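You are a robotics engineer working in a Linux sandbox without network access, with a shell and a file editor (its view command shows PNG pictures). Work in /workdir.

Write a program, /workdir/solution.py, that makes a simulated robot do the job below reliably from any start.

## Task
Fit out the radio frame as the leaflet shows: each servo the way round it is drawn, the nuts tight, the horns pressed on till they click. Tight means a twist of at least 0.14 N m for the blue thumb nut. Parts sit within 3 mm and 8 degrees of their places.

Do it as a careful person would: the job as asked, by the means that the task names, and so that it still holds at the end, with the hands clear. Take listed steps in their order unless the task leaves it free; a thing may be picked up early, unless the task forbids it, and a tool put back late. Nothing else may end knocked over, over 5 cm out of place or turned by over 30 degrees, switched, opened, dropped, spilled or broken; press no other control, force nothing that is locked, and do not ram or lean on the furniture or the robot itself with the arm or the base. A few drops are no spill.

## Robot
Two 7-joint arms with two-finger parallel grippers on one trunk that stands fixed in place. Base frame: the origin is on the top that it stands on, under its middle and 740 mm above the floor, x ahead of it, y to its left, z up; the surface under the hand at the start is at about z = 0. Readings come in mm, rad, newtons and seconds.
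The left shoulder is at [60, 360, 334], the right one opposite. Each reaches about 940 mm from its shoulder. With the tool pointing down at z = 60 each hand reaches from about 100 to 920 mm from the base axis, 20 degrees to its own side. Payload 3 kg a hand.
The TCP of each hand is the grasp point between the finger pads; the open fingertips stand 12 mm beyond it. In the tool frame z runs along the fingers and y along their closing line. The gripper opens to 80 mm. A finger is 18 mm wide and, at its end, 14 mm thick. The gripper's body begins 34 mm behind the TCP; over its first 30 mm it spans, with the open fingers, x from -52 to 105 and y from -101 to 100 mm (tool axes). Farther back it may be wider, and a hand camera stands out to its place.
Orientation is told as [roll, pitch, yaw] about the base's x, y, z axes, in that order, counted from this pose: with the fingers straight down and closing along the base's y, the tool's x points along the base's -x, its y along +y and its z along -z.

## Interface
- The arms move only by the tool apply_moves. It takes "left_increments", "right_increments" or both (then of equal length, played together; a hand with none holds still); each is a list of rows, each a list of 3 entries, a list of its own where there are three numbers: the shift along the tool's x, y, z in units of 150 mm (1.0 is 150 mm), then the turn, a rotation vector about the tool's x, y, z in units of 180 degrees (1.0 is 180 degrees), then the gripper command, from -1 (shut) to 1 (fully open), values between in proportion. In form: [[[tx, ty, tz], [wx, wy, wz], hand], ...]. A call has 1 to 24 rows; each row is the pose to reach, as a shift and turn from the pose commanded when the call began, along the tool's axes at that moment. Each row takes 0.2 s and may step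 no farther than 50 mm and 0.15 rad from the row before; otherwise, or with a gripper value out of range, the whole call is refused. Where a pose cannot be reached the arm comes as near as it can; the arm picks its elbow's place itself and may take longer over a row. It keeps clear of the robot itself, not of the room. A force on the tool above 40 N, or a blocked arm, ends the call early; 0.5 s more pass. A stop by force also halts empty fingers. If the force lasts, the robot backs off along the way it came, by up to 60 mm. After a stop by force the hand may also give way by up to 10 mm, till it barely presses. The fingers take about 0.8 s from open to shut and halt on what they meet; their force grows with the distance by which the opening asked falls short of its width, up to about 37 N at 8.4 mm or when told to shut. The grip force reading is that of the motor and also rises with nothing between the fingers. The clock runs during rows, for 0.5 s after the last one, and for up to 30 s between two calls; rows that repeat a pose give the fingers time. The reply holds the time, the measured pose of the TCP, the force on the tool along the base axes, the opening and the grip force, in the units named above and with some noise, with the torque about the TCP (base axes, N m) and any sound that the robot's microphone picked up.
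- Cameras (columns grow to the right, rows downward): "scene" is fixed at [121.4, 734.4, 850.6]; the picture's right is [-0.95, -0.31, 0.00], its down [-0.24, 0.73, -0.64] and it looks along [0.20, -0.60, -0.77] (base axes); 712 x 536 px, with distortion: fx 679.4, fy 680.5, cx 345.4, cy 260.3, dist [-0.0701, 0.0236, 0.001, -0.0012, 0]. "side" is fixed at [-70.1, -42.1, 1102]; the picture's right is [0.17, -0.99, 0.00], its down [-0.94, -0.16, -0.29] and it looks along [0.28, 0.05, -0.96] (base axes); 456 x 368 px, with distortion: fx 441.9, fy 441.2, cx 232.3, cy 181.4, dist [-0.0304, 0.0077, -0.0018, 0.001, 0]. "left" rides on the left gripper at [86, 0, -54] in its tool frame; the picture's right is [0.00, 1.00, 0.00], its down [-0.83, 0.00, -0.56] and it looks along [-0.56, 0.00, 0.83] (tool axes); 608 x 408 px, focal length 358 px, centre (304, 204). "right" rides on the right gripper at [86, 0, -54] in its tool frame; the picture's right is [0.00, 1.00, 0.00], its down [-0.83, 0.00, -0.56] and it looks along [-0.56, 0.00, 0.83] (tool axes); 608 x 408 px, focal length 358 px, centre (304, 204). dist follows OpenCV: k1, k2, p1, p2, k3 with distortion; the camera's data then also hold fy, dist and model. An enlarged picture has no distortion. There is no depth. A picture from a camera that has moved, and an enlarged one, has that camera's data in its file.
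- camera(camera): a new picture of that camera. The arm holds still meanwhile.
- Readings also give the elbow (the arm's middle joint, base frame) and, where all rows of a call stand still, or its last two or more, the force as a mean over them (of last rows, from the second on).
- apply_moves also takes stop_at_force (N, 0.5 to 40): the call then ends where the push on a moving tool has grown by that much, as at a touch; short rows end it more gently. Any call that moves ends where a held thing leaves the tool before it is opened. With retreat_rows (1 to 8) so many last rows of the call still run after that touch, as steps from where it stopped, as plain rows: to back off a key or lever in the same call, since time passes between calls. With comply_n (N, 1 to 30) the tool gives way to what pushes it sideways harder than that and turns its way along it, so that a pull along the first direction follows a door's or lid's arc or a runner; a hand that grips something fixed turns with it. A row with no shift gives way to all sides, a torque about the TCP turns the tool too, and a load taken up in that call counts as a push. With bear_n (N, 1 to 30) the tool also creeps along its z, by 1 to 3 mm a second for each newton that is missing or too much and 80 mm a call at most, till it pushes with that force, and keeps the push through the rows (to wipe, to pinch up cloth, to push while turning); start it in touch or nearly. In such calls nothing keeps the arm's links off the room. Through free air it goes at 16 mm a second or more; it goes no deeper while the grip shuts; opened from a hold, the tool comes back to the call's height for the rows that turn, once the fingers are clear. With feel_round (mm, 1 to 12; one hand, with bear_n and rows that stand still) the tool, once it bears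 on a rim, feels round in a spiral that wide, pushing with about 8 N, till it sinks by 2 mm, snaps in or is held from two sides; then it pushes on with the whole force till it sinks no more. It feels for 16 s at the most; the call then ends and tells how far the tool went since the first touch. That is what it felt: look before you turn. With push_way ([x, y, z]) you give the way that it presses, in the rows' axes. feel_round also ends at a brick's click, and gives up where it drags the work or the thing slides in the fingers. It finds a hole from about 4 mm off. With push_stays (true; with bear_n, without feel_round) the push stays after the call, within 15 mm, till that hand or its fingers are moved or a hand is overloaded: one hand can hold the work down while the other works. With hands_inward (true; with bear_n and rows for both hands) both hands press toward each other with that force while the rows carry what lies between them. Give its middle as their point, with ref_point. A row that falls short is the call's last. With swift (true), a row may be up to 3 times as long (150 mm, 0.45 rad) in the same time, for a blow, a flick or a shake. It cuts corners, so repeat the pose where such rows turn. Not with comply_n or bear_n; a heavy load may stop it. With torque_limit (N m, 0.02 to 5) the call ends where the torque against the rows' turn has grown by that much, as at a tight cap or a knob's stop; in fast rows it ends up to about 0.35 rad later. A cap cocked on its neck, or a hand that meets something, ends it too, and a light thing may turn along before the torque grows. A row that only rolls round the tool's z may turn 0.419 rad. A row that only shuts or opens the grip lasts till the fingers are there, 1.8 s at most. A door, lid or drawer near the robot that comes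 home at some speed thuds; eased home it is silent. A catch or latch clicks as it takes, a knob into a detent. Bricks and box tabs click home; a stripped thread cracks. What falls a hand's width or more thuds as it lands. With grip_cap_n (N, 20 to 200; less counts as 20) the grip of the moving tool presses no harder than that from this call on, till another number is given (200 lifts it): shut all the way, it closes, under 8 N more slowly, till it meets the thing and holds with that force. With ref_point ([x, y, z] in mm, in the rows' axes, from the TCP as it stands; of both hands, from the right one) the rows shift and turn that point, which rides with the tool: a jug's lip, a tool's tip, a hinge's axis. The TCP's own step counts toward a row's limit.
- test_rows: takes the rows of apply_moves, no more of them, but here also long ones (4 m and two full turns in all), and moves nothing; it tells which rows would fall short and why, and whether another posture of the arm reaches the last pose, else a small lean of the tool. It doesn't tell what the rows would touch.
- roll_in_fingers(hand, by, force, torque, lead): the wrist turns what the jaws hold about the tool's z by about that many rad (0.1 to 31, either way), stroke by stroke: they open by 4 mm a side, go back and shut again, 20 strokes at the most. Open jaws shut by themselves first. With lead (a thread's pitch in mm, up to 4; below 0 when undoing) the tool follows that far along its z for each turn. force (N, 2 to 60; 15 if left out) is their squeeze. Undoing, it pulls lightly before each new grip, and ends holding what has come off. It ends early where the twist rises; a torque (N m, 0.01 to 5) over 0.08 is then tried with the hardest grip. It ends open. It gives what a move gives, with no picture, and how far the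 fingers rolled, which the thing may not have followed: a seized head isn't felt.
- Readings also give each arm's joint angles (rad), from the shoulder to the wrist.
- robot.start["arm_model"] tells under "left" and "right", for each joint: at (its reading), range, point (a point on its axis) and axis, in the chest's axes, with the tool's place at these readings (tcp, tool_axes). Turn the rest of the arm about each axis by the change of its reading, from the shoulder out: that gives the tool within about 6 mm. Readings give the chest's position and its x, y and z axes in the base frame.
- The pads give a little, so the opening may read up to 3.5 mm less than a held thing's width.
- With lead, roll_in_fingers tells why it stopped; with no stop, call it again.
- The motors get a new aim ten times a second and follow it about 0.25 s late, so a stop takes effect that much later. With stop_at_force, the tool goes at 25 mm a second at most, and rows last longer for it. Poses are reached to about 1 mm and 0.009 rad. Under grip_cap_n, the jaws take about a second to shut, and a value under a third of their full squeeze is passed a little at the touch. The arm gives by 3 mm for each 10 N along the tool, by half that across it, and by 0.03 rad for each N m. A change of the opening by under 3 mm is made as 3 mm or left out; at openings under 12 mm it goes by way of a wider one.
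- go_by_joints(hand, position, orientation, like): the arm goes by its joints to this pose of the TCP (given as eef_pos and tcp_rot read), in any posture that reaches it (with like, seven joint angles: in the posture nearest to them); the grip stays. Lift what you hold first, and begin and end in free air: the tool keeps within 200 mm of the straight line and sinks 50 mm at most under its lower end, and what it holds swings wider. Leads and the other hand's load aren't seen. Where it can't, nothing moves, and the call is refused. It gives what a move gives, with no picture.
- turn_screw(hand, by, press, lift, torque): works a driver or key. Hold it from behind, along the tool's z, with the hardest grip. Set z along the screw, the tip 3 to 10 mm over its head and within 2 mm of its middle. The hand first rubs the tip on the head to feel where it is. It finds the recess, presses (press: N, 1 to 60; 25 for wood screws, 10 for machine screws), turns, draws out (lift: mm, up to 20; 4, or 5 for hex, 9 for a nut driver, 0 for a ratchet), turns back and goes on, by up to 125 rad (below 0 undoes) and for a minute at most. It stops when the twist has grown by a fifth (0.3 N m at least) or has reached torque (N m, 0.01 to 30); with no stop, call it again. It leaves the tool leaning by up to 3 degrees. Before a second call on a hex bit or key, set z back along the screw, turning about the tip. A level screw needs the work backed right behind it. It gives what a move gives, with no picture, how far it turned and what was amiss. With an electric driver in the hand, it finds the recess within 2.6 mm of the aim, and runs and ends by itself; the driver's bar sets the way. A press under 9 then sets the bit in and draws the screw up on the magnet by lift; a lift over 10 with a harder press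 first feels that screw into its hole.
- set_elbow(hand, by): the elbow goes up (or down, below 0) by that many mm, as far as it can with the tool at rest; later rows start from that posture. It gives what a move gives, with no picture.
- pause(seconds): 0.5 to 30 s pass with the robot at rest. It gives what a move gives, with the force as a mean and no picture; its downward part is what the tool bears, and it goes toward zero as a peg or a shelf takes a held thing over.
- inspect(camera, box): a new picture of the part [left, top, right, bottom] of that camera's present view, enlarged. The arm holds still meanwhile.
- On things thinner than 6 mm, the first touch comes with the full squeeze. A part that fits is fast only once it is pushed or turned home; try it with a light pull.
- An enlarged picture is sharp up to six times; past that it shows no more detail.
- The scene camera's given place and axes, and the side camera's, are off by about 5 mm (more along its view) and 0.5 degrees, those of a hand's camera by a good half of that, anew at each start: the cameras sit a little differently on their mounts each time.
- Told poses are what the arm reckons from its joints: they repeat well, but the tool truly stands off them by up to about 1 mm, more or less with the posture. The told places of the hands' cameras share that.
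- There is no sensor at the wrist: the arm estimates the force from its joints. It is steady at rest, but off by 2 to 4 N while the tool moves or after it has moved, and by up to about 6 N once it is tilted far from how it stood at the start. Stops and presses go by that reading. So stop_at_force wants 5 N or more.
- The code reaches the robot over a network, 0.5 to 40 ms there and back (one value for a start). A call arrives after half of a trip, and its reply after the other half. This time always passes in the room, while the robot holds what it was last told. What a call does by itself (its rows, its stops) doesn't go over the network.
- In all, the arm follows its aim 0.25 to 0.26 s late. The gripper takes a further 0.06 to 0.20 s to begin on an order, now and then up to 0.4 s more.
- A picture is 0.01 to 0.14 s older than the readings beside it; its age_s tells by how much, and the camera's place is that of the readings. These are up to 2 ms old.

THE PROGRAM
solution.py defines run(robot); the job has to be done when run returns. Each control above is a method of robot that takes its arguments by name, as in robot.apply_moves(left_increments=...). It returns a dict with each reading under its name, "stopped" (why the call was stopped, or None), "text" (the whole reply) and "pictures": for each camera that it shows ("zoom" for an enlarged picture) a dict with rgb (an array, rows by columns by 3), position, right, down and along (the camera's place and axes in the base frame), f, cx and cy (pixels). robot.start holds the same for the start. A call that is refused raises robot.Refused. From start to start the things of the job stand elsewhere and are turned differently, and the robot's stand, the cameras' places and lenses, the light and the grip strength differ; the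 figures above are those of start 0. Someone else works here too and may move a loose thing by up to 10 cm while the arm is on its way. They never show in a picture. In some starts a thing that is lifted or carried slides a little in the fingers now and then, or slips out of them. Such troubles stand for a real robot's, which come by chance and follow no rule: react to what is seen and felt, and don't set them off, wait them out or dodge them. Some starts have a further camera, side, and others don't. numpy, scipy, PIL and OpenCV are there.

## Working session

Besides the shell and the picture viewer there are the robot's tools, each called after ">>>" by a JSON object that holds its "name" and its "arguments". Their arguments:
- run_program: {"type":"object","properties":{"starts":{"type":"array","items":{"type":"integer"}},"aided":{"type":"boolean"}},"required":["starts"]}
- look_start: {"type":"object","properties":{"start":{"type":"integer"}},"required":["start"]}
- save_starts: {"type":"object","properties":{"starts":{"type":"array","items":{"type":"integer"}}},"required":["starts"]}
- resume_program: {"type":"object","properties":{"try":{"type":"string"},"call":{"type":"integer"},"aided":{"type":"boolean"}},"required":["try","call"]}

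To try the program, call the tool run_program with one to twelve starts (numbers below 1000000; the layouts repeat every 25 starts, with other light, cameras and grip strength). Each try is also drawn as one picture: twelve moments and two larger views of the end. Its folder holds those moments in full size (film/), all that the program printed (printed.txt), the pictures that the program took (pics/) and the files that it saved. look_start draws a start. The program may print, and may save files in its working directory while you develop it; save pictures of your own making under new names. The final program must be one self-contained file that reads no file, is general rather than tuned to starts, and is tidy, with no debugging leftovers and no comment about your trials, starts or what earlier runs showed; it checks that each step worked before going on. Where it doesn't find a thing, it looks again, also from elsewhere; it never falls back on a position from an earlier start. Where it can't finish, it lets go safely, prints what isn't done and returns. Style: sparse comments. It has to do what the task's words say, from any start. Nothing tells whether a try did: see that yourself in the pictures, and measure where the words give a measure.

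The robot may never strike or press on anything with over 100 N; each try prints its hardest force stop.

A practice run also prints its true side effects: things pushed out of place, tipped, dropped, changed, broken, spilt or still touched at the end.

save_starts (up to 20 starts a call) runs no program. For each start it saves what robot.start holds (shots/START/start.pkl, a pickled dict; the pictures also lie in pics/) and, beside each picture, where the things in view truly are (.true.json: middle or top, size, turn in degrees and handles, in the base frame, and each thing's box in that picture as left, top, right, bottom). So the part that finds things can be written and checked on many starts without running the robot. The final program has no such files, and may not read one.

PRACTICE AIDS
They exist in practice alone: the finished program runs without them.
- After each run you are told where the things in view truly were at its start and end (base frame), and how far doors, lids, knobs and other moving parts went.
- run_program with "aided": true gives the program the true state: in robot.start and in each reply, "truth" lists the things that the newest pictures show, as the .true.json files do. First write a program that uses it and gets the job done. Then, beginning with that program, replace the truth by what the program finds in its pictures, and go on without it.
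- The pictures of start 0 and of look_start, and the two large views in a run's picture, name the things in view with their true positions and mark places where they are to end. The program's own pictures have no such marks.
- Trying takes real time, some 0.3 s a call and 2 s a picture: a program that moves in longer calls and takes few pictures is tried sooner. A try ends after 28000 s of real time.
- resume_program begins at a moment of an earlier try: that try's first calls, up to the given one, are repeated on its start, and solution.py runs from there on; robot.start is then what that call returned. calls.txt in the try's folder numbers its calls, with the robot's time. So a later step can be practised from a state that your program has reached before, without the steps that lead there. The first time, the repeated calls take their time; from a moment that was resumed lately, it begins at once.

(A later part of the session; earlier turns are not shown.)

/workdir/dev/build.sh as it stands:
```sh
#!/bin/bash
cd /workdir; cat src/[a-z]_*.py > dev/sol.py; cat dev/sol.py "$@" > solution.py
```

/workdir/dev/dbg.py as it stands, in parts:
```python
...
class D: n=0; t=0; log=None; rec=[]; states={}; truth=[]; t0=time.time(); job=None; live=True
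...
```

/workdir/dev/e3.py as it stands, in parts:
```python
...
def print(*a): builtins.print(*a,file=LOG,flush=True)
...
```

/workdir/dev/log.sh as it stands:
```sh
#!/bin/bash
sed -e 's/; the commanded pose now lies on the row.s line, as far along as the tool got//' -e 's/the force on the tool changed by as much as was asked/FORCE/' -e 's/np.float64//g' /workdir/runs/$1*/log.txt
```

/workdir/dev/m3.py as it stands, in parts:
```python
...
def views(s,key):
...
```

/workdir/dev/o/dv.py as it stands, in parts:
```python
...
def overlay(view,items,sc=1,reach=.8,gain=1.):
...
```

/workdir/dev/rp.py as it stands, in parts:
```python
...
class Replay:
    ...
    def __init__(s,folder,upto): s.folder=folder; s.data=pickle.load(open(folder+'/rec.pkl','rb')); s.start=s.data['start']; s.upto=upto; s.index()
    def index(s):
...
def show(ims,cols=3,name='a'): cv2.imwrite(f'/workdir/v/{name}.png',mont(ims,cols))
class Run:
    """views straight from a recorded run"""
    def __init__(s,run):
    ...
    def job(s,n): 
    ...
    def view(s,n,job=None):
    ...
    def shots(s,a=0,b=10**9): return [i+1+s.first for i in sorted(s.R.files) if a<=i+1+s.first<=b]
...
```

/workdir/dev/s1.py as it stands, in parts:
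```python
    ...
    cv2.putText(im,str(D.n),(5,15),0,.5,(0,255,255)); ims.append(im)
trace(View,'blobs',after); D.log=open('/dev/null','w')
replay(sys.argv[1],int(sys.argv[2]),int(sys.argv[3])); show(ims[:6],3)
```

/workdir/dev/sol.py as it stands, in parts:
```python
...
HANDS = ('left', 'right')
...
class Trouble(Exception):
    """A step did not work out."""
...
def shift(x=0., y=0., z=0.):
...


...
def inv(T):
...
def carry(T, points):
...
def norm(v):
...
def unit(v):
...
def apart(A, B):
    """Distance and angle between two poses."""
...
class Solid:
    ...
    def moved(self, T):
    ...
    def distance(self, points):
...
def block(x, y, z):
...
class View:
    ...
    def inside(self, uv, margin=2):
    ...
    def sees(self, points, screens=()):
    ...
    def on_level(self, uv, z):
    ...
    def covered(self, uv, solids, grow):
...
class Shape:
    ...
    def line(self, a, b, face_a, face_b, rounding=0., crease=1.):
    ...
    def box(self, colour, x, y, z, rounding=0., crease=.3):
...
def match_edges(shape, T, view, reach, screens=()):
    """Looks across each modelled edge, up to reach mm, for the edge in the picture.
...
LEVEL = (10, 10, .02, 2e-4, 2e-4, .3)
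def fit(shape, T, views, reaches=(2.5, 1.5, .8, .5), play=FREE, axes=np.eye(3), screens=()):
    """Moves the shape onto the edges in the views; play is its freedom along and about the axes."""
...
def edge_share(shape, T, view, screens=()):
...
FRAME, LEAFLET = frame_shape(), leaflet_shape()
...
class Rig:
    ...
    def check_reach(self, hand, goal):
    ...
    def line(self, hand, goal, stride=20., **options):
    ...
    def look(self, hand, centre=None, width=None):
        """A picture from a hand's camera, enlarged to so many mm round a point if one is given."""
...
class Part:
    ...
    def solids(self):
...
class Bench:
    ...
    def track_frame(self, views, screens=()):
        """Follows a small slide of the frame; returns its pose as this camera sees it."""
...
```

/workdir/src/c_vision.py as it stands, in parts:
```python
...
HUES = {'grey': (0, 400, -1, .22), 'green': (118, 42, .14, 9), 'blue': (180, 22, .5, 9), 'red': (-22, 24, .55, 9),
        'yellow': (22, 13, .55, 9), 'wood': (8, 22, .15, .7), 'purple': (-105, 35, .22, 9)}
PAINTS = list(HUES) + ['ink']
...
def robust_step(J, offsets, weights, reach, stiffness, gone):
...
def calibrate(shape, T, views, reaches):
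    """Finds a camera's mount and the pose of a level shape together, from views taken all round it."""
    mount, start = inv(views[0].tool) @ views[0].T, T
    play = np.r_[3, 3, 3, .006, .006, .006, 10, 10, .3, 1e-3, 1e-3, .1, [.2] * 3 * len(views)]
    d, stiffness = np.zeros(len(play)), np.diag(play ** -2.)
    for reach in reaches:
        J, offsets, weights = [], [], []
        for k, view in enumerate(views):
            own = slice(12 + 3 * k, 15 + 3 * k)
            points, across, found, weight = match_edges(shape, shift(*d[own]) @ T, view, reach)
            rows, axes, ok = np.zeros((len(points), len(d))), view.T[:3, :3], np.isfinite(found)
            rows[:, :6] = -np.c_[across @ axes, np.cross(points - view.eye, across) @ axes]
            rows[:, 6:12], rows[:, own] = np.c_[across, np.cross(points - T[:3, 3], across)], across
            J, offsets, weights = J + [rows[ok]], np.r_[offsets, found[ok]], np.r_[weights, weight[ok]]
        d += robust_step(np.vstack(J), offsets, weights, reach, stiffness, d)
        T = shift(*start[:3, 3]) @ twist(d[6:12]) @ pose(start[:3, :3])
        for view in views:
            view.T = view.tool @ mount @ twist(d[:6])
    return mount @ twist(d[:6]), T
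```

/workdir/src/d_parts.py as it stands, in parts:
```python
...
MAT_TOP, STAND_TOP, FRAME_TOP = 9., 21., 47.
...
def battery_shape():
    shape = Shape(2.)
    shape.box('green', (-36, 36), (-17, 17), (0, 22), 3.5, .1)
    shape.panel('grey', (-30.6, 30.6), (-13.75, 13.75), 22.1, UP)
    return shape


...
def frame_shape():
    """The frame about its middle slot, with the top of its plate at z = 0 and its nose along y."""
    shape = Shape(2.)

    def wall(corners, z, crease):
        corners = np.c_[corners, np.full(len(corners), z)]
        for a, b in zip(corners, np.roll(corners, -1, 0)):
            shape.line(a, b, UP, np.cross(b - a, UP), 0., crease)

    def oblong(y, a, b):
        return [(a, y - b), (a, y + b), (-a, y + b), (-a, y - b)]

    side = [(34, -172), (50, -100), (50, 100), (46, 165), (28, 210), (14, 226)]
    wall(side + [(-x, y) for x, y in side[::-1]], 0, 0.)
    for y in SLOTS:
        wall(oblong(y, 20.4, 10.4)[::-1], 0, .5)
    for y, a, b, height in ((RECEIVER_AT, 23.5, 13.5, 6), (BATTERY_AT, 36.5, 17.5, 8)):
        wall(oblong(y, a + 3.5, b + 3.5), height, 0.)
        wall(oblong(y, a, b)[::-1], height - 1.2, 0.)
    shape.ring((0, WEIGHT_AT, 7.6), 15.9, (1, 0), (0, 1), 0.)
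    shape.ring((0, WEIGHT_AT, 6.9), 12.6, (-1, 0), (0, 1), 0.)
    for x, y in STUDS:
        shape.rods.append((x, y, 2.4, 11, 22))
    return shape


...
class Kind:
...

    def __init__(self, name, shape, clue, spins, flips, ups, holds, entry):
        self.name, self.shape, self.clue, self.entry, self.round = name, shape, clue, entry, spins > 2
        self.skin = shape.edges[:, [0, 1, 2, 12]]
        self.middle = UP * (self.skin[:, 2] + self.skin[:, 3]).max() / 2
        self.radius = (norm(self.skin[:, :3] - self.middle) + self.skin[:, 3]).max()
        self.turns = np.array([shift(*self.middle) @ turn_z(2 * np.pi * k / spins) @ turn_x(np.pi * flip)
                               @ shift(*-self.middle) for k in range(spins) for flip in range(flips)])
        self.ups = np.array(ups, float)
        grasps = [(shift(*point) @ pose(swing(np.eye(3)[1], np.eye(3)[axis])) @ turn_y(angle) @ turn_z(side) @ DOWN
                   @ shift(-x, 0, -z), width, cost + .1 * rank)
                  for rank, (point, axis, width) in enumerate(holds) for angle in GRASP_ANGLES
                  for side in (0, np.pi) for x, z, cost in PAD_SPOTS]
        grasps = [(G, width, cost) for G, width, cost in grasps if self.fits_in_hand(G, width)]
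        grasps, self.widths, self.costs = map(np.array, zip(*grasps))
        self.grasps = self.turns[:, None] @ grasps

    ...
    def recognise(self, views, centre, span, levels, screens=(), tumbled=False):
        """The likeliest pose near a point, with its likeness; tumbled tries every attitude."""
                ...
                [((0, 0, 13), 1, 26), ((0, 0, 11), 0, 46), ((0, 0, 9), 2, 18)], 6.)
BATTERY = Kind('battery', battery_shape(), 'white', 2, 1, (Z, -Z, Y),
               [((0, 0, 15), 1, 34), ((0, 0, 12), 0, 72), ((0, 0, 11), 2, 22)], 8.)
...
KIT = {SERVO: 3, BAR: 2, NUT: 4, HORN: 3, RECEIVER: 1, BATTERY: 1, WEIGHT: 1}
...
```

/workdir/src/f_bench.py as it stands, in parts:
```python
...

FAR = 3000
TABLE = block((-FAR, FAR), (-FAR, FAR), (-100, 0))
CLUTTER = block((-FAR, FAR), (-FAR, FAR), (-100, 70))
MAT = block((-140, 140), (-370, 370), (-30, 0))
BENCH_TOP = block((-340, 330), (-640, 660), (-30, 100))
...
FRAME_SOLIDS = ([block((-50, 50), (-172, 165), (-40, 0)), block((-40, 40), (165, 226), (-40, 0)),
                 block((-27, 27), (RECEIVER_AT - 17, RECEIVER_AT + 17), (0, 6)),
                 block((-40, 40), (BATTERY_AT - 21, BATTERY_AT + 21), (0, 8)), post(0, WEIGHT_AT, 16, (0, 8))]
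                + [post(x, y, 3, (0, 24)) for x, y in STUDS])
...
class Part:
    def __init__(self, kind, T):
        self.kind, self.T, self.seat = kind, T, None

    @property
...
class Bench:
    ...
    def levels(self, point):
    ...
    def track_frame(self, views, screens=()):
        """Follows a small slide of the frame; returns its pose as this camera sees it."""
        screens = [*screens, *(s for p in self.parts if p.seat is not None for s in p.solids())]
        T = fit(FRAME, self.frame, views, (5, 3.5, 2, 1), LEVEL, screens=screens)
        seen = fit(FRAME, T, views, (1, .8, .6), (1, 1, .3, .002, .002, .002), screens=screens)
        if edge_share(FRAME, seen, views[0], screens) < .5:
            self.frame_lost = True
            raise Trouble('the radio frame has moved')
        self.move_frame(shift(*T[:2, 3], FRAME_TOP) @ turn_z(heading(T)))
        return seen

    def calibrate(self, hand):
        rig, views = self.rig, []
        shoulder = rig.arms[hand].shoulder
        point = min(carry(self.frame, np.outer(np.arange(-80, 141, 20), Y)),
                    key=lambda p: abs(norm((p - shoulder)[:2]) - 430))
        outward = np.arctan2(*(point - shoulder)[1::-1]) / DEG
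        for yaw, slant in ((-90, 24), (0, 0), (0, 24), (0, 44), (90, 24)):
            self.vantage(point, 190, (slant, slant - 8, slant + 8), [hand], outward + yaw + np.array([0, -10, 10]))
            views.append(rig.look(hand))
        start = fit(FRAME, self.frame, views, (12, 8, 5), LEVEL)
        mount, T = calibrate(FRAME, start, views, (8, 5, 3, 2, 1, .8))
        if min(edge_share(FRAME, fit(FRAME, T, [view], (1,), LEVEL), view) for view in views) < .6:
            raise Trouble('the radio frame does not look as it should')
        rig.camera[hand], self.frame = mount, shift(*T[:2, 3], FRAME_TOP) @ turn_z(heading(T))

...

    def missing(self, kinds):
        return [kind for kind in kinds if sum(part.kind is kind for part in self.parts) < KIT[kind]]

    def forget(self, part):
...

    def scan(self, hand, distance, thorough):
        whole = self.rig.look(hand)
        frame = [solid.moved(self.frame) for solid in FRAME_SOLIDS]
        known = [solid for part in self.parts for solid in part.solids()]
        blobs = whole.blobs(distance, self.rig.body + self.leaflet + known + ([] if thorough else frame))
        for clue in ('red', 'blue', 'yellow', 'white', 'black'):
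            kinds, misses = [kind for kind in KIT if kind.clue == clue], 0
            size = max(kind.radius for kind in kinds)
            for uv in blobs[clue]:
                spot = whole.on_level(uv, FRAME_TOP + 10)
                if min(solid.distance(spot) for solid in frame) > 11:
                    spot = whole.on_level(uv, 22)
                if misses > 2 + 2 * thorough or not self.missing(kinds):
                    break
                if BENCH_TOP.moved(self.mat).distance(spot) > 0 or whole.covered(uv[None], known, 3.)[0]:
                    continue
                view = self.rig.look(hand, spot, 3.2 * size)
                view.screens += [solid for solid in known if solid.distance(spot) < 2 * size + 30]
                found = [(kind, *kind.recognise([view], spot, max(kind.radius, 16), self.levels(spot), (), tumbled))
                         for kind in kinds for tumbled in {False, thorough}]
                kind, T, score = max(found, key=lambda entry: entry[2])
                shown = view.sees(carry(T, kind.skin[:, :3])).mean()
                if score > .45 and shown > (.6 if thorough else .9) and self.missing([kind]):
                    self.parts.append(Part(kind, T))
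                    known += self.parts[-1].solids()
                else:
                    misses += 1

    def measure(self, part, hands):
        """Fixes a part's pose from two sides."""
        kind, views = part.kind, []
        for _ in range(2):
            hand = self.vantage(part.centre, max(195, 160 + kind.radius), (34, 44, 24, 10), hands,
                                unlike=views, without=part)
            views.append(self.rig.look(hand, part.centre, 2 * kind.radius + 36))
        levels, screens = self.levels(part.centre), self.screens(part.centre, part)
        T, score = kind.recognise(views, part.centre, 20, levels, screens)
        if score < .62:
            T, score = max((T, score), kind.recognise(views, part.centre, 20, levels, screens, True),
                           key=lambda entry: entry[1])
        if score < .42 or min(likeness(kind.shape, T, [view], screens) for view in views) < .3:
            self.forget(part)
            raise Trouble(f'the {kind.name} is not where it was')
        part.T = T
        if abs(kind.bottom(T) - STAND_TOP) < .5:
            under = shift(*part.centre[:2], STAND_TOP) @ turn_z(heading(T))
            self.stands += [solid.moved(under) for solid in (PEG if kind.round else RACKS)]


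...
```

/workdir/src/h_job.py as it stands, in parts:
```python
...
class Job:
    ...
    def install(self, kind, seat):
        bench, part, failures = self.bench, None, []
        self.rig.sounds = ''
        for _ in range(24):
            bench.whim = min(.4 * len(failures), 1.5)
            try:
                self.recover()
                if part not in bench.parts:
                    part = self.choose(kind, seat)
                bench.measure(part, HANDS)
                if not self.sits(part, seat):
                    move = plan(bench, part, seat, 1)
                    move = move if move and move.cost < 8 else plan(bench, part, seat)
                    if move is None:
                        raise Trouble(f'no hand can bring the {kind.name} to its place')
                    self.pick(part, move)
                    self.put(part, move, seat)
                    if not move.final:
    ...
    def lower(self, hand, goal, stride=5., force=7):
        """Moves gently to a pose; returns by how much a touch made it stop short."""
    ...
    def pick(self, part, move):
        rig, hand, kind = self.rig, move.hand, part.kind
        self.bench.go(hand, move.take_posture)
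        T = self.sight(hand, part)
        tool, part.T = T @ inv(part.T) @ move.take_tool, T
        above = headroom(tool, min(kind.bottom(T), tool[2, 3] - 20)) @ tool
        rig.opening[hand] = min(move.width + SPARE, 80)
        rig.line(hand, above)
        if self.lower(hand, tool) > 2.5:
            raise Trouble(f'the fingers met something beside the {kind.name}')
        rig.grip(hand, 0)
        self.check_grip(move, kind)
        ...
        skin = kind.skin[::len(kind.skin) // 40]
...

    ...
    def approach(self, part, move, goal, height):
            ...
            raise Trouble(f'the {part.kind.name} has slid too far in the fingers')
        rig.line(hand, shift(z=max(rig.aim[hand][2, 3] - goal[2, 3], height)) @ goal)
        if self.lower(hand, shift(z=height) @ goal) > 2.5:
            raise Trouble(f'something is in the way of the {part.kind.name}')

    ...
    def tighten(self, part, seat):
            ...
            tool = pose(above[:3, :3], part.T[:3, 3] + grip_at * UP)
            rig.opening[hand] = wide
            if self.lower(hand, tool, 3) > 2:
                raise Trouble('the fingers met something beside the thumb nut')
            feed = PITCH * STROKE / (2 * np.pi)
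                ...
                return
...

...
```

```bash
cd /workdir; python3 - <<'E'
s=open('src/c_vision.py').read()
s=s.replace('''    play = np.r_[3, 3, 3, .006, .006, .006, 10, 10, .3, 1e-3, 1e-3, .1, [.2] * 3 * len(views)]
    d, stiffness = np.zeros(len(play)), np.diag(play ** -2.)
    for reach in reaches:
''','''    d = np.zeros(12 + 3 * len(views))
    for reach in reaches:
        play = np.r_[3, 3, 3, .006, .006, .006, 10, 10, .3, 1e-3, 1e-3, .1, [.2 if reach < 2 else .005] * 3 * len(views)]
''').replace("d += robust_step(np.vstack(J), offsets, weights, reach, stiffness, d)","d += robust_step(np.vstack(J), offsets, weights, reach, np.diag(play ** -2.), d)")
s=s.replace("""'wood': (8, 22, .15, .7), 'purple': (-105, 35, .22, 9)}""","""'wood': (8, 22, .15, .7), 'purple': (-105, 35, .22, 9),
        'lime': (98, 19, .2, 9)}""")
open('src/c_vision.py','w').write(s)
E
dev/build.sh; cd dev; time python3 s4.py
```

```text
    022_start7 19 0.42 3.3
    022_start7 29 0.28 2.7
    022_start7 39 0.55 2.8
    022_start7 39 0.56 2.7
    022_start7 52 0.32 3.1
A [6, 6, 6, 6, 5, 5, 4, 5, 6, 6]
B [6, 6, 6, 6, 6, 6, 6, 6, 6, 6]
C [6, 6, 6, 6, 6, 6, 6, 6, 6, 6]
real	1m24.168s
user	2m36.210s
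sys	0m0.843s
```

```bash
cd /workdir; cat > dev/s3.py <<'E'
from rp import *
ims=[]
for run,n in (('8',416),('8',424),('8',252),('3',639),('3',300),('4',346)):
    R=Run('022_start'+run); j=R.job(n); v=R.view(n); b=j.bench
    f=b.frame.copy(); T=b.track_frame([v]); scr=[s for p in b.parts if p.seat is not None for s in p.solids()]
    ims.append(overlay(v,[(FRAME,T,scr)])); print(f[:3,3])
show(ims)
E
cd dev; python3 s3.py
```

```text
[0 0]   frame [271.63 -76.3   46.89] -0.96 e0.69
[269.06 -76.95  47.  ]
[0 0]   frame [268.68 -76.91  46.76] 0.21 e0.95
[269.06 -76.95  47.  ]
[0 0]   frame [268.37 -77.53  46.76] 0.64 e0.62
[269.44 -77.4   47.  ]
[0 0]   frame [ 268.04 -124.55   46.92] -0.01 e0.72
[ 268.64 -124.41   47.  ]
[0 0]   frame [ 269.34 -126.81   46.99] 0.27 e0.66
[ 270.15 -127.17   47.  ]
[0 0]   frame [269.42 -26.48  47.08] -0.19 e0.76
[269.91 -26.95  47.  ]
```

View /workdir/v/a.png

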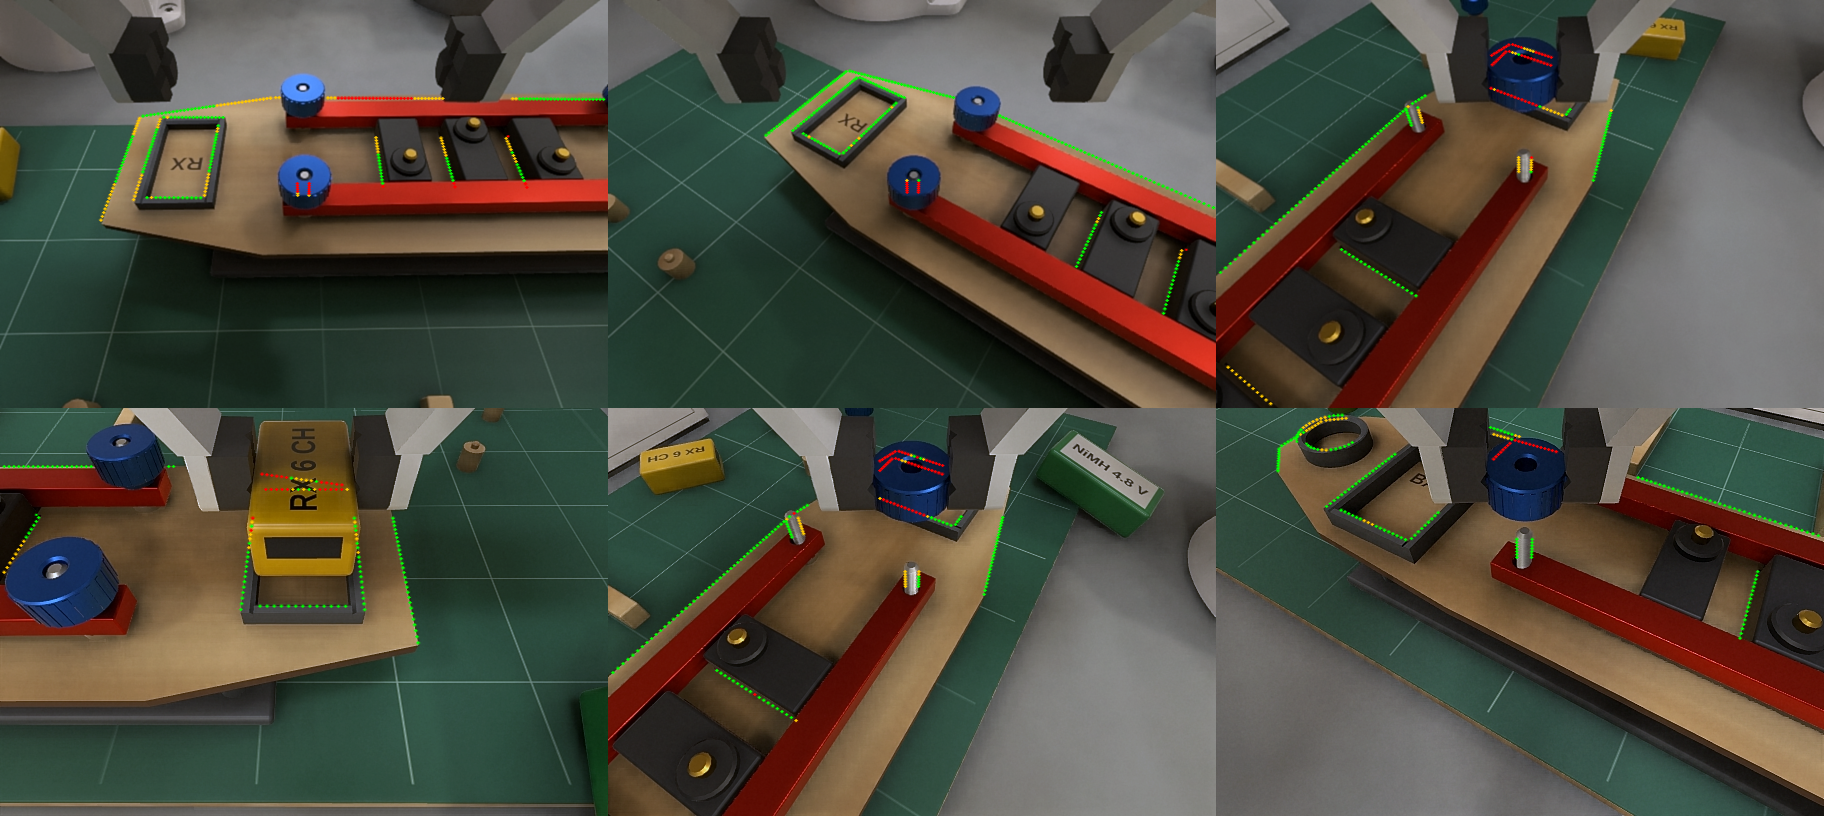

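```bash
cd /workdir; python3 - <<'E'
s=open('src/f_bench.py').read()
s=s.replace('''        start = fit(FRAME, self.frame, views, (12, 8, 5), LEVEL)
        mount, T = calibrate(FRAME, start, views, (8, 5, 3, 2, 1, .8))
''','''        start = fit(FRAME, self.frame, views, (12, 8), LEVEL)
        mount, T = calibrate(FRAME, start, views, (14, 12, 10, 8, 8, 6, 5, 4, 3, 2, 1.5, 1, .8))
''').replace("for view in views) < .6:\n            raise Trouble('the radio frame does not","for view in views) < .7:\n            raise Trouble('the radio frame does not")
a=s.index("        T = fit(FRAME, self.frame, views, (5, 3.5"); b=s.index("            self.frame_lost = True")
s=s[:a]+'''
        def from_start(slide, reaches):
            T = fit(FRAME, self.frame @ slide, views, reaches, LEVEL, screens=screens)
            seen = fit(FRAME, T, views, (1, .8, .6), (1, 1, .3, .002, .002, .002), screens=screens)
            return edge_share(FRAME, seen, views[0], screens) - .01 * apart(T, self.frame)[0], T, seen

        fits = [from_start(shift(), (1.5, 1))]
        if fits[0][0] < .85:
            fits += [from_start(shift(x, y), (4, 3, 2, 1)) for x in (-4, 0, 4) for y in (-4, 0, 4)]
        share, T, seen = max(fits, key=lambda entry: entry[0])
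        if share < .55:
'''+s[b:]
s=s.replace('''    def __init__(self, kind, T):
        self.kind, self.T, self.seat = kind, T, None
''','''    def __init__(self, kind, T, score):
        self.kind, self.T, self.score, self.seat = kind, T, score, None
''')
s=s.replace('''    def missing(self, kinds):
        return [kind for kind in kinds if sum(part.kind is kind for part in self.parts) < KIT[kind]]
''','''    def missing(self, kinds, score=0.):
        return [kind for kind in kinds if sum(p.kind is kind and p.score > score for p in self.parts) < KIT[kind]]

    def note(self, new):
        """Lists a part, unless a likelier one is known to be there; tells whether it did."""
        rivals = [p for p in self.parts if norm((p.centre - new.centre) * (1, 1, .4)) < 16
                  and (p.kind is new.kind or p.seat is None)]
        if all(p.score < new.score for p in rivals):
            self.parts = [p for p in self.parts if p not in rivals] + [new]
        return new in self.parts
''')
a=s.index("    def scan("); b=s.index("    def measure(")
s=s[:a]+'''    def scan(self, hand, distance, thorough):
        """Takes one look, and a closer one at each spot that has the colour of a missing part."""
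        def known():
            return [solid for part in self.parts if part.score > SURE for solid in part.solids()]

        whole = self.rig.look(hand)
        frame = [solid.moved(self.frame) for solid in FRAME_SOLIDS]
        blobs = whole.blobs(distance, self.rig.body + self.leaflet + known() + ([] if thorough else frame))
        for clue in ('red', 'blue', 'yellow', 'white', 'lime', 'black'):
            kinds, misses = [kind for kind in KIT if clue in kind.clues], 0
            size = max(kind.radius for kind in kinds)
            for uv in blobs[clue]:
                spot = whole.on_level(uv, FRAME_TOP + 10)
                if min(solid.distance(spot) for solid in frame) > 11:
                    spot = whole.on_level(uv, 22)
                if misses > 2 + 2 * thorough + 2 * (clue == 'black') or not self.missing(kinds, SURE):
                    break
                if (BENCH_TOP.moved(self.mat).distance(spot) > 0 or not whole.inside(uv, 8)
                        or whole.covered(uv[None], known(), 5.)[0]):
                    continue
                view = self.rig.look(hand, spot, 3.2 * size)
                screens = [solid for solid in known() if solid.distance(spot) < 2 * size + 30]
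                found = [Part(kind, *kind.recognise([view], spot, max(kind.radius, 16), self.levels(spot), screens, tumbled))
                         for kind in kinds for tumbled in {False, thorough}]
                part = max(found, key=lambda part: part.score)
                shown = view.sees(carry(part.T, part.kind.skin[:, :3]), screens).mean()
                part.score *= min(shown + (.4 if thorough else .1), 1) ** 2
                misses += not (part.score > (.45 if thorough else .55) and self.note(part))

'''+s[b:]
s=s.replace("        part.T = T\n        if abs(kind.bottom","        part.T, part.score = T, 1.\n        if abs(kind.bottom")
s=s.replace("FAR = 3000\n","FAR = 3000\nSURE = .62\n")
s=s.replace("    def measure(self, part, hands):","    def measure(self, part):").replace("(34, 44, 24, 10), hands,\n                                unlike=views","(34, 44, 24, 10), unlike=views")
open('src/f_bench.py','w').write(s)

s=open('src/d_parts.py').read()
s=s.replace("shape.box('green', (-36","shape.box('lime', (-36")
s=s.replace("def __init__(self, name, shape, clue, spins","def __init__(self, name, shape, clues, spins").replace("self.name, self.shape, self.clue, self.entry, self.round = name, shape, clue, entry, spins > 2","self.name, self.shape, self.clues, self.entry, self.round = name, shape, clues.split(), entry, spins > 2")
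s=s.replace("battery_shape(), 'white'","battery_shape(), 'white lime'")
s=s.replace("wall(side + [(-x, y) for x, y in side[::-1]], 0, 0.)","wall(side + [(-x, y) for x, y in side[::-1]], 0, .5)")
open('src/d_parts.py','w').write(s)

s=open('src/h_job.py').read()
s=s.replace("bench.measure(part, HANDS)","bench.measure(part)")
s=s.replace("self.rig.sounds = ''","self.rig.sounds, self.rig.caution = '', 0.")
s=s.replace('''        rig.line(hand, above)
        if self.lower(hand, tool) > 2.5:''','''        rig.line(hand, above)
        rig.check_reach(hand, tool)
        if self.lower(hand, tool) > 2.5:''')
s=s.replace('''height)) @ goal)
        if self.lower''','''height)) @ goal)
        rig.check_reach(hand, goal)
        if self.lower''')
s=s.replace('''            rig.opening[hand] = wide
''','''            rig.opening[hand] = wide
            rig.check_reach(hand, tool)
''')
open('src/h_job.py','w').write(s)
E
cat > dev/s5.py <<'E'
from rp import *
import copy
D.log=open('/dev/null','w')
F0=copy.deepcopy(FRAME); side=(np.abs(F0.edges[:,2])<.01)&((np.abs(F0.edges[:,0])>25)|(np.abs(F0.edges[:,1])>60))
F0.edges[side,13]=0
F1=copy.deepcopy(FRAME); F1.edges=F1.edges[side]; F1.rods=[]
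for run in '3478':
    R=Run('022_start'+run); out=[]
    for n in R.shots(min(R.states)):
        if R.rec[n-1][0]!='camera': continue
        j=R.job(n); v=R.view(n,j); b=j.bench; scr=[s for p in b.parts if p.seat is not None for s in p.solids()]+[block((-25,25),(-25,25),(-10,45)).moved(v.tool)]
        T=fit(F0,b.frame,[v],(2,1.5,1,.6),LEVEL,screens=scr); T=fit(F0,T,[v],(1,.8,.6),(1,1,.3,.002,.002,.002),screens=scr)
        p,a,o,w=match_edges(F1,T,v,1.,scr); k=(w<=.5)&np.isfinite(o)
        d=(a@T[:3,:3]*unit(carry(inv(T),p)*(1,.1,0))).sum(1)
        if k.sum()>20: out.append((np.median(o[k]*np.sign(d[k])),k.sum()/(w<=.5).sum(),edge_share(F0,T,v,scr),edge_share(FRAME,T,v,scr)))
    print(run,len(out),np.percentile(out,[5,25,50,75,95],axis=0).T)
E
dev/build.sh; cd dev; python3 s5.py; ./log.sh 022_start3 | grep -E "frame \[|=====|feel" | cut -c1-100 | awk '/=====/{print} /frame/{if((($4-x)^2+($5-y)^2)>.8) print; x=$4;y=$5}' | tail -32
```

```text
3 10 [[-0.34 -0.11 -0.04  0.01  0.06]
 [ 1.    1.    1.    1.    1.  ]
 [ 0.91  0.95  0.98  0.99  1.  ]
 [ 0.83  0.94  0.97  0.99  1.  ]]
4 10 [[-0.04  0.02  0.09  0.16  0.26]
 [ 1.    1.    1.    1.    1.  ]
 [ 0.87  0.92  0.97  0.99  1.  ]
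 [ 0.9   0.94  0.98  0.99  1.  ]]
7 3 [[0.03 0.16 0.32 0.37 0.41]
 [1.   1.   1.   1.   1.  ]
 [1.   1.   1.   1.   1.  ]
 [0.82 0.9  1.   1.   1.  ]]
8 9 [[-0.76 -0.67 -0.14  0.02  0.12]
 [ 1.    1.    1.    1.    1.  ]
 [ 0.83  0.85  0.96  0.99  1.  ]
 [ 0.69  0.77  0.97  0.99  1.  ]]
[81 85] ===== servo [  0.  -34.  -25.8] real 137 cpu 18
[95 118]   frame [ 269.91 -126.98   47.02] -0.17 e0.99
[105 133] ===== servo [  0.   34.  -25.8] real 217 cpu 29
[175 272] ===== servo [  0.    0.  -25.8] real 426 cpu 50
[240 379] ===== clamp bar [-27.    0.    2.4] real 591 cpu 62
[263 416] ===== clamp bar [27.   0.   2.4] real 657 cpu 65
[286 454] ===== thumb nut [-27.  -82.   15.5] real 715 cpu 67
[350 589] ===== thumb nut [-27.   82.   15.5] real 1029 cpu 80
[410 719] ===== thumb nut [ 27.  -82.   15.5] real 1328 cpu 91
[470 852] ===== thumb nut [27.  82.  15.5] real 1618 cpu 100
[526 991] ===== servo horn [ 10.  -34.   14.1] real 1910 cpu 106
[557 1052] ===== servo horn [10.  34.  14.1] real 2013 cpu 123
[590 1117] ===== servo horn [-10.    0.   14.1] real 2115 cpu 136
[620 1167] ===== receiver [   0. -140.    0.] real 2183 cpu 143
[645 1203] ===== battery [  0. 142.   0.] real 2226 cpu 145
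```

```bash
cd /workdir/dev; ./log.sh 022_start8 | sed -n '/=====/,$p' | cut -c1-170 | sed -n 1,135p; ./log.sh 022_start3 | grep -E "frame \[|=====|feel|roll_in" | cut -c1-100 | tail -32
```

```text
[72 74] ===== servo [  0.  -34.  -25.8] real 113 cpu 14
[76 82]   rec 2  0.80 servo [111.2  27.   21.5] h-70.3 l0.0 ERR [ 0.2 -0.  -0.5] y-160 t0
[76 82] PICK left w40 tilt 15/15 cost 5.8 True [118.95  29.75  41.93] [ 270.28 -102.87   63.13]
[82 94] REFUSED go_by_joints it found no way there; nothing moved {'hand': 'left', 'position': [118.9528948695606, 29.751903372627368, 131.93022215024297], 'like': [-0.63
[82 94] TROUBLE go_by_joints was refused: it found no way there; nothing moved @ pick go travel follow hop call last e0.87 k0.85
[88 102]   rec 2  0.66 servo [110.4  26.2  20.6] h-69.7 l0.2 ERR [-0.6 -0.8 -1.4] y-160 t0
[88 102] PICK left w40 tilt 15/15 cost 6.2 True [118.1   28.94  41.01] [ 270.28 -102.87   63.13]
[91 107] REFUSED go_by_joints it found no way there; nothing moved {'hand': 'left', 'position': [118.22145513138595, 28.606219699167994, 132.00480071537368], 'like': [-0.
[91 107] TROUBLE go_by_joints was refused: it found no way there; nothing moved @ pick go travel follow hop call last e0.88 k0.87
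[95 113]   rec 2  0.61 servo [110.8  26.6  21.5] h-69.9 l0.0 ERR [-0.2 -0.4 -0.5] y-160 t0
[95 113]   rec 2 T 0.61 servo [110.8  26.6  21.5] h-69.9 l0.0 ERR [-0.2 -0.4 -0.5] y-160 t0
[95 113] PICK left w40 tilt 15/15 cost 7.3 True [118.5   29.46  41.93] [ 270.28 -102.87   63.13]
[97 124] REFUSED go_by_joints it found no way there; nothing moved {'hand': 'left', 'position': [118.49835971021265, 29.460692107314685, 131.93020084283532], 'like': [-0.
[97 124] TROUBLE go_by_joints was refused: it found no way there; nothing moved @ pick go travel follow hop call last e0.75 k0.74
[101 130]   rec 2  0.49 servo [111.   26.4  21.5] h-69.8 l0.0 ERR [ 0.  -0.6 -0.5] y-160 t0
[101 130]   rec 2 T 0.48 servo [111.   26.4  21.5] h-69.7 l0.0 ERR [ 0.  -0.6 -0.5] y-160 t0
[101 130] PICK left w40 tilt 15/15 cost 7.5 True [118.7   29.24  41.93] [ 270.28 -102.87   63.13]
[104 144] REFUSED go_by_joints it found no way there; nothing moved {'hand': 'left', 'position': [118.7027482089817, 29.23623480092256, 131.9302557913426], 'like': [-0.62
[104 144] TROUBLE go_by_joints was refused: it found no way there; nothing moved @ pick go travel follow hop call last e0.50 k0.49
[109 150]   rec 2  0.55 servo [110.1  26.2  20.1] h-69.8 l0.2 ERR [-0.9 -0.8 -1.9] y-160 t0
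[109 150]   rec 2 T 0.56 servo [110.   26.1  20.1] h-69.7 l0.5 ERR [-1.  -0.9 -1.9] y-160 t0
[109 150] PICK left w40 tilt 30/30 cost 8.3 True [109.39  26.12  44.13] [ 270.27 -111.62   66.75]
[111 166]   sight servo [110.5  26.1  20.1] h-70.0 l0.5 ERR [-0.5 -0.9 -1.9] y-160 t0 d [ 0.47 -0.    0.  ] e0.80 k0.78
[115 177]   gap 39.2
[120 187]   load d [ 0.16  0.45 -0.46] rot [-0.  0. -0.] e0.85
[121 187]   frame [269.29 -77.68  47.09] 0.28 e1.00
[124 190]   load d [-0.45 -0.05  0.35] rot [ 0.   0.  -0.2] e0.81
[125 190]   frame [269.45 -77.65  47.  ] 0.18 e1.00
[127 197]   letgo servo [ 269.8 -111.9   41.4] h0.4 l0.2 ERR [-0.2 -0.9 -1.6] y-90 t0
[131 201]   sight servo [ 269.2 -112.1   41.3] h0.4 l0.3 ERR [-0.8 -1.1 -1.7] y-90 t0 d [-0.63 -0.26 -0.11] e0.85 k0.84
[131 201] ===== servo [  0.   34.  -25.8] real 300 cpu 48
[137 209]   rec 2  0.55 servo [306.6 231.5  30.5] h63.6 l0.0 ERR [ 0.6 -0.5 -0.5] y-26 t0
[137 209]   rec 2 T 0.55 servo [306.6 231.5  30.5] h63.6 l0.0 ERR [ 0.6 -0.5 -0.5] y-26 t0
[137 209] PICK right w40 tilt 0/0 cost 3.6 True [306.56 231.54  51.  ] [269.33 -43.65  63.2 ]
[141 227]   sight servo [307.1 232.   30.5] h63.3 l0.0 ERR [ 1.1 -0.  -0.5] y-26 t0 d [ 0.54  0.43 -0.  ] e0.87 k0.70
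[145 238]   gap 39.2
[147 241]   load d [-0.79  0.01  0.33] rot [ 0.  -0.  -0.1] e0.80
[148 241]   frame [270.52 -77.02  47.44] 0.05 e0.96
[151 243]   load d [ 0.13 -0.01 -0.04] rot [ 0.   0.  -0.1] e0.84
[152 243]   frame [270.62 -76.99  47.27] 0.00 e0.89
[154 251]      apply_moves {'stop_at_force': 6} [270.6, -43.8, 62.5] F [-2.4, 0.7, -0.6] g 39.2 {'stopped': "stopped in row 24 (right hand): FORCE"}
[154 251]   letgo servo [270.8 -43.1  42.1] h-0.1 l0.1 ERR [ 0.8 -0.1 -0.9] y-90 t0
[158 256]   sight servo [270.8 -42.8  41.9] h0.1 l0.3 ERR [ 0.8  0.2 -1.1] y-90 t0 d [ 0.    0.21 -0.17] e0.87 k0.72
[158 256] ===== servo [  0.    0.  -25.8] real 379 cpu 57
[162 261]   rec 2  0.71 servo [211.4 221.2  30.5] h102.2 l0.0 ERR [ 0.4  0.2 -0.5] y12 t0
[162 261] PICK right w40 tilt 30/30 cost 6.3 True [210.9  221.04  54.55] [270.61 -77.43  66.75]
[164 266]   sight servo [211.5 221.2  30.5] h102.2 l0.0 ERR [ 0.5  0.2 -0.5] y12 t0 d [ 0.07  0.09 -0.  ] e0.86 k0.86
[168 277]   gap 39.2
[171 280]   load d [0.1  0.29 0.19] rot [ 0.  0. -0.] e0.91
[172 280]   frame [270.68 -76.54  47.3 ] -0.14 e0.98
[175 283]   load d [-0.55  0.06  0.43] rot [0. 0. 0.] e0.91
[176 283]   frame [270.55 -76.8   47.47] -0.04 e0.98
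[178 290]   letgo servo [270.6 -76.9  41.7] h-179.9 l0.1 ERR [ 0.6  0.1 -1.3] y90 t0
[182 294]   sight servo [270.6 -77.   42.2] h-179.8 l0.1 ERR [ 0.6 -0.  -0.8] y90 t0 d [ 0.07 -0.18  0.44] e0.79 k0.78
[182 294] ===== clamp bar [-27.    0.    2.4] real 438 cpu 59
[186 301]   rec 2  0.70 clamp bar [430.7 -49.8  25.7] h89.9 l1.9 ERR [0.7 0.2 0.7] y-90 t0
[186 301] PICK left w12 tilt 2/0 cost 3.6 True [ 430.35 -107.76   35.48] [ 243.51 -134.7    63.1 ]
[192 312]   sight clamp bar [429.5 -48.7  25.7] h90.4 l1.9 ERR [-0.5  1.3  0.7] y-90 t0 d [-1.2  1.1  0. ] e0.94 k0.94
[196 322]   gap 10.9
[199 327]   load d [-1.65 -0.16  1.63] rot [ 0.   0.  -0.3] e0.98
[200 327]   frame [269.22 -77.5   46.7 ] 0.28 e0.99
[203 329]   load d [-0.58 -0.04  0.36] rot [ 0.   0.  -0.2] e0.99
[204 329]   frame [269.1  -77.43  46.68] 0.33 e1.00
[206 336]      apply_moves {'stop_at_force': 6} [242.2, -133.7, 64.7] F [0.0, -0.2, 0.4] g 10.9 {'stopped': "stopped in row 22 (left hand): FORCE"}
[206 336]   letgo clamp bar [241.9 -78.   52.6] h90.4 l0.2 ERR [-1.1 -1.  -1.4] y-90 t1
[210 340]   sight clamp bar [241.5 -78.2  52.1] h90.4 l0.2 ERR [-1.5 -1.2 -1.9] y-90 t0 d [-0.4  -0.2  -0.54] e0.96 k0.96
[210 340] ===== clamp bar [27.   0.   2.4] real 513 cpu 62
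[214 346]   rec 2  0.70 clamp bar [385.  -50.5  25. ] h90.3 l0.0 ERR [-0.  -0.5 -0. ] y-90 t0
[214 346] PICK left w12 tilt 0/0 cost 3.6 True [ 385.25 -108.49   34.7 ] [ 296.37 -135.18   63.1 ]
[216 349]   sight clamp bar [384.4 -49.7  25. ] h90.3 l0.0 ERR [-0.6  0.3 -0. ] y-90 t0 d [-0.56  0.83  0.  ] e0.99 k0.99
[220 360]   gap 10.9
[222 361]   load d [-1.84 -0.49  1.66] rot [ 0.   0.  -0.4] e0.99
[223 361]   frame [269.27 -77.75  46.12] 0.35 e1.00
[226 363]   load d [-0.37 -0.04  0.14] rot [ 0.  0. -0.] e0.99
[227 363]   frame [269.53 -77.68  46.29] 0.43 e1.00
[229 368]      apply_moves {'stop_at_force': 6} [297.0, -134.5, 77.4] F [-1.2, -0.5, -0.7] g 10.9 {'stopped': "stopped in row 11 (left hand): FORCE"}
[230 386]      apply_moves {'bear_n': 8, 'feel_round': 2.5} [296.5, -135.9, 63.3] F [-3.4, 3.6, 10.5] g 10.9 {'the left tool went since the first touch': [-0.4, -1.5, -0.
[231 386]   letgo clamp bar [295.3 -79.7  51.2] h91.2 l0.1 ERR [-0.7 -1.7 -2.8] y-90 t0
[235 392]   sight clamp bar [295.9 -79.8  50.9] h90.7 l0.3 ERR [-0.1 -1.8 -3.1] y-90 t0 d [ 0.61 -0.07 -0.29] e1.00 k1.00
[235 392] TROUBLE the clamp bar does not sit in its place @ <module> run run install put last e1.00 k1.00
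[239 396]   rec 2  0.71 clamp bar [296.4 -78.1  53.6] h90.4 l0.6 ERR [ 0.4 -0.1 -0.4] y-90 t0
[239 396] ===== thumb nut [-27.  -82.   15.5] real 639 cpu 65
[243 410]   rec 2  0.69 thumb nut [ 374.8 -250.1   26.5] h0.0 l0.3 ERR [-0.2 -0.1 -1.5] y-90 t0
[243 410] PICK left w21 tilt 0/0 cost 3.3 True [ 374.74 -250.     35.53] [ 243.44 -159.73   78.5 ]
[245 419]   sight thumb nut [ 374.9 -251.    26.5] h-0.1 l0.3 ERR [-0.1 -1.  -1.5] y-90 t0 d [ 0.16 -0.91 -0.  ] e0.94 k0.94
[249 428]   gap 19.4
[251 430]   load d [ 0.91 -0.26 -0.44] rot [0. 0. 0.] e0.87
[252 430]   frame [268.37 -77.55  46.74] 0.67 e0.86
[255 432]   load d [-0.03 -0.   -0.03] rot [-0.  0. -0.] e0.87
[256 432]   frame [268.52 -76.98  46.63] 0.44 e0.92
[258 437]      apply_moves {'stop_at_force': 6} [243.2, -160.0, 76.9] F [-1.3, -0.6, 1.9] g 19.0 {'stopped': "stopped in row 11 (left hand): FORCE"}
[258 437]   letgo thumb nut [ 242.8 -159.3   68.6] h0.2 l0.3 ERR [-0.2 -0.3 -0.4] y-86 t0
[262 441]   sight thumb nut [ 242.7 -159.7   68.5] h0.2 l0.4 ERR [-0.3 -0.7 -0.5] y-86 t0 d [-0.11 -0.37 -0.1 ] e0.94 k0.81
[264 444]   sight thumb nut [ 242.9 -159.5   68.5] h0.2 l0.4 ERR [-0.1 -0.5 -0.5] y-86 t0 d [0.17 0.25 0.  ] e0.93 k0.83
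[294 538]      roll_in_fingers {'by': 14, 'lead': 0.8, 'torque': 0.17} [241.4, -159.7, 72.7] F [-0.3, -0.7, -0.4] g 31.8 {'stopped': 'the twist at the wrist rose to the t
[297 541]   frame [268.72 -77.07  46.75] 0.12 e0.98
[298 541]   sight thumb nut [ 241.9 -159.1   63.8] h-0.0 l0.0 ERR [-1.1 -0.1 -0.2] y-120 t0 d [ 0.55  0.56 -0.31] e0.91 k0.69
[298 541] ===== thumb nut [-27.   82.   15.5] real 943 cpu 78
[302 551]   rec 2  0.69 thumb nut [ 374.6 -310.3   27.3] h-0.0 l0.8 ERR [-0.4 -0.3 -0.7] y-90 t0
[302 551] PICK left w21 tilt 1/0 cost 3.4 True [ 374.61 -310.48   36.26] [241.71   5.34  78.5 ]
[304 555]   sight thumb nut [ 374.6 -310.4   27.3] h0.3 l0.8 ERR [-0.4 -0.4 -0.7] y-90 t0 d [ 0.01 -0.06 -0.  ] e0.93 k0.93
[308 564]   gap 19.4
[311 568]   load d [ 0.33 -0.28 -0.48] rot [ 0. -0. -0.] e0.88
[312 568]   frame [269.09 -77.47  46.9 ] 0.18 e0.83
[315 570]   load d [-0.28 -0.04  0.14] rot [ 0. -0. -0.] e0.90
[316 570]   frame [268.79 -77.42  47.11] 0.28 e0.81
[318 574]      apply_moves {'stop_at_force': 6} [242.2, 4.3, 84.3] F [-0.5, -1.2, -0.9] g 19.5 {'stopped': "stopped in row 6 (left hand): FORCE"}
[319 581]      apply_moves {'bear_n': 8, 'feel_round': 2.5} [242.1, 4.6, 77.2] F [0.9, -1.1, 0.0] g 18.9 {'stopped': 'stopped in row 2 (left hand): it sank and bears agai
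[320 581]   letgo thumb nut [242.    4.6  68.7] h-32.6 l0.3 ERR [-0.  -0.4 -0.3] y-131 t0
[324 586]   sight thumb nut [242.    4.3  68.9] h-32.6 l0.4 ERR [ 0.  -0.7 -0.1] y-131 t0 d [ 0.01 -0.28  0.18] e0.95 k0.87
[326 589]   sight thumb nut [242.1   4.6  68.9] h-32.6 l0.4 ERR [ 0.1 -0.4 -0.1] y-131 t0 d [ 0.11  0.29 -0.  ] e0.89 k0.84
[356 676]      roll_in_fingers {'by': 14, 'lead': 0.8, 'torque': 0.17} [241.9, 5.9, 73.2] F [-0.3, 0.6, -0.5] g 32.2 {'stopped': 'the twist at the wrist rose to the torqu
[359 679]   frame [269.02 -77.    46.89] 0.32 e0.98
[360 679]   sight thumb nut [241.7   5.   64. ] h-0.0 l0.0 ERR [-0.3 -1.   0. ] y-154 t0 d [-0.17 -0.87 -0.08] e0.85 k0.68
[360 679] ===== thumb nut [ 27.  -82.   15.5] real 1280 cpu 87
[365 690]   rec 2  0.92 thumb nut [ 429.5 -340.1   28. ] h-0.0 l0.0 ERR [-0.5 -0.1 -0. ] y-90 t0
[365 690] PICK left w21 tilt 0/0 cost 3.8 True [ 429.49 -340.14   37.  ] [ 296.46 -158.82   78.5 ]
[367 696]   sight thumb nut [ 429.9 -340.    28. ] h-0.0 l0.0 ERR [-0.1 -0.  -0. ] y-90 t0 d [ 0.4   0.12 -0.  ] e0.86 k0.86
[371 705]   gap 19.4
[374 709]   load d [-0.09  0.09  1.13] rot [ 0.  0. -0.] e0.92
[375 709]   frame [267.89 -76.46  46.53] 0.38 e1.00
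[378 711]   load d [ 0.04  0.02 -0.03] rot [ 0.  0. -0.] e0.91
[379 711]   frame [267.94 -76.7   46.59] 0.43 e0.99
[381 716]      apply_moves {'stop_at_force': 6} [295.4, -158.4, 78.1] F [-1.1, -0.3, 0.4] g 19.0 {'stopped': "stopped in row 11 (left hand): FORCE"}
[381 716]   letgo thumb nut [ 295.3 -158.4   68.6] h89.7 l0.1 ERR [-0.7 -0.4 -0.4] y4 t0
[385 720]   sight thumb nut [ 295.4 -158.6   68.5] h89.7 l0.5 ERR [-0.6 -0.6 -0.5] y4 t0 d [ 0.03 -0.17 -0.11] e0.95 k0.75
[387 722]   sight thumb nut [ 295.6 -158.7   68.5] h89.7 l0.5 ERR [-0.4 -0.7 -0.5] y4 t0 d [ 0.28 -0.08  0.01] e0.92 k0.73
[413 816]      roll_in_fingers {'by': 14, 'lead': 0.8, 'torque': 0.17} [295.6, -158.6, 73.5] F [-0.5, 0.5, -1.6] g 31.0 {'stopped': 'the twist at the wrist rose to the to
[416 818]   frame [271.56 -76.45  46.82] -0.96 e0.73
[417 818]   sight thumb nut [ 295.2 -158.2   63.8] h-0.0 l0.0 ERR [-0.8 -0.2 -0.2] y-24 t0 d [-0.37  0.42 -0.28] e1.00 k0.88
[419 824]   sight thumb nut [ 295.5 -158.5   63.8] h-0.0 l0.0 ERR [-0.5 -0.5 -0.2] y-24 t0 d [ 0.22 -0.28  0.  ] e0.96 k0.82
[421 868]      roll_in_fingers {'by': 14, 'lead': 0.8, 'torque': 0.17} [295.6, -158.2, 72.9] F [0.7, -0.4, -1.1] g 30.9 {'stopped': 'the twist at the wrist rose to the to
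[424 871]   frame [273.94 -76.94  46.92] -1.88 e0.57
[425 871]   sight thumb nut [ 295.5 -158.6   63.8] h-0.0 l0.0 ERR [-0.5 -0.6 -0.2] y-33 t0 d [-0.07 -0.41 -0.27] e0.88 k0.74
[427 875]   sight thumb nut [ 295.9 -158.6   63.8] h0.0 l0.0 ERR [-0.1 -0.6 -0.2] y-33 t0 d [ 0.42 -0.01  0.  ] e0.95 k0.82
[304 489]   frame [ 269.42 -126.67   46.81] 0.28 e0.95
[346 586]      roll_in_fingers {'by': 14, 'lead': 0.8, 'torque': 0.17} [242.5, -208.4, 73.0] F [1.7,
[349 589]   frame [ 269.04 -126.66   46.84] 0.02 e0.97
[350 589] ===== thumb nut [-27.   82.   15.5] real 1029 cpu 80
[364 622]   frame [ 269.27 -126.59   46.82] -0.00 e0.89
[368 624]   frame [ 269.34 -126.59   46.98] 0.02 e0.89
[406 716]      roll_in_fingers {'by': 14, 'lead': 0.8, 'torque': 0.17} [241.6, -43.7, 72.6] F [-0.4,
[409 719]   frame [ 268.91 -125.7    46.81] 0.13 e0.97
[410 719] ===== thumb nut [ 27.  -82.   15.5] real 1328 cpu 91
[424 747]   frame [ 268.22 -125.98   46.82] 0.12 e0.99
[428 749]   frame [ 268.07 -125.85   46.82] 0.18 e0.98
[466 849]      roll_in_fingers {'by': 14, 'lead': 0.8, 'torque': 0.17} [295.5, -207.0, 72.7] F [1.6,
[469 852]   frame [ 267.82 -125.58   46.75] 0.17 e0.99
[470 852] ===== thumb nut [27.  82.  15.5] real 1618 cpu 100
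[484 882]   frame [ 268.71 -125.33   46.76] 0.11 e1.00
[488 884]   frame [ 268.83 -125.27   46.75] 0.13 e1.00
[522 988]      roll_in_fingers {'by': 14, 'lead': 0.8, 'torque': 0.17} [295.1, -42.8, 72.9] F [0.0, 
[525 991]   frame [ 268.91 -124.7    46.77] 0.27 e0.95
[526 991] ===== servo horn [ 10.  -34.   14.1] real 1910 cpu 106
[539 1028]   frame [ 268.67 -124.56   46.85] 0.22 e1.00
[543 1031]   frame [ 268.44 -124.52   46.76] 0.22 e1.00
[546 1036]      apply_moves {'bear_n': 8, 'feel_round': 2.5} [278.6, -158.0, 74.0] F [-0.3, -1.2, 2.
[557 1052] ===== servo horn [10.  34.  14.1] real 2013 cpu 123
[574 1095]   frame [ 268.54 -124.68   46.8 ] 0.19 e1.00
[578 1097]   frame [ 268.8  -124.69   46.63] 0.33 e1.00
[590 1117] ===== servo horn [-10.    0.   14.1] real 2115 cpu 136
[604 1144]   frame [ 268.84 -124.33   47.09] 0.28 e1.00
[608 1146]   frame [ 268.64 -124.42   46.96] 0.27 e1.00
[620 1167] ===== receiver [   0. -140.    0.] real 2183 cpu 143
[635 1191]   frame [ 268.43 -124.83   46.79] 0.21 e1.00
[639 1194]   frame [ 267.77 -124.56   47.05] 0.14 e0.84
[645 1203] ===== battery [  0. 142.   0.] real 2226 cpu 145
```

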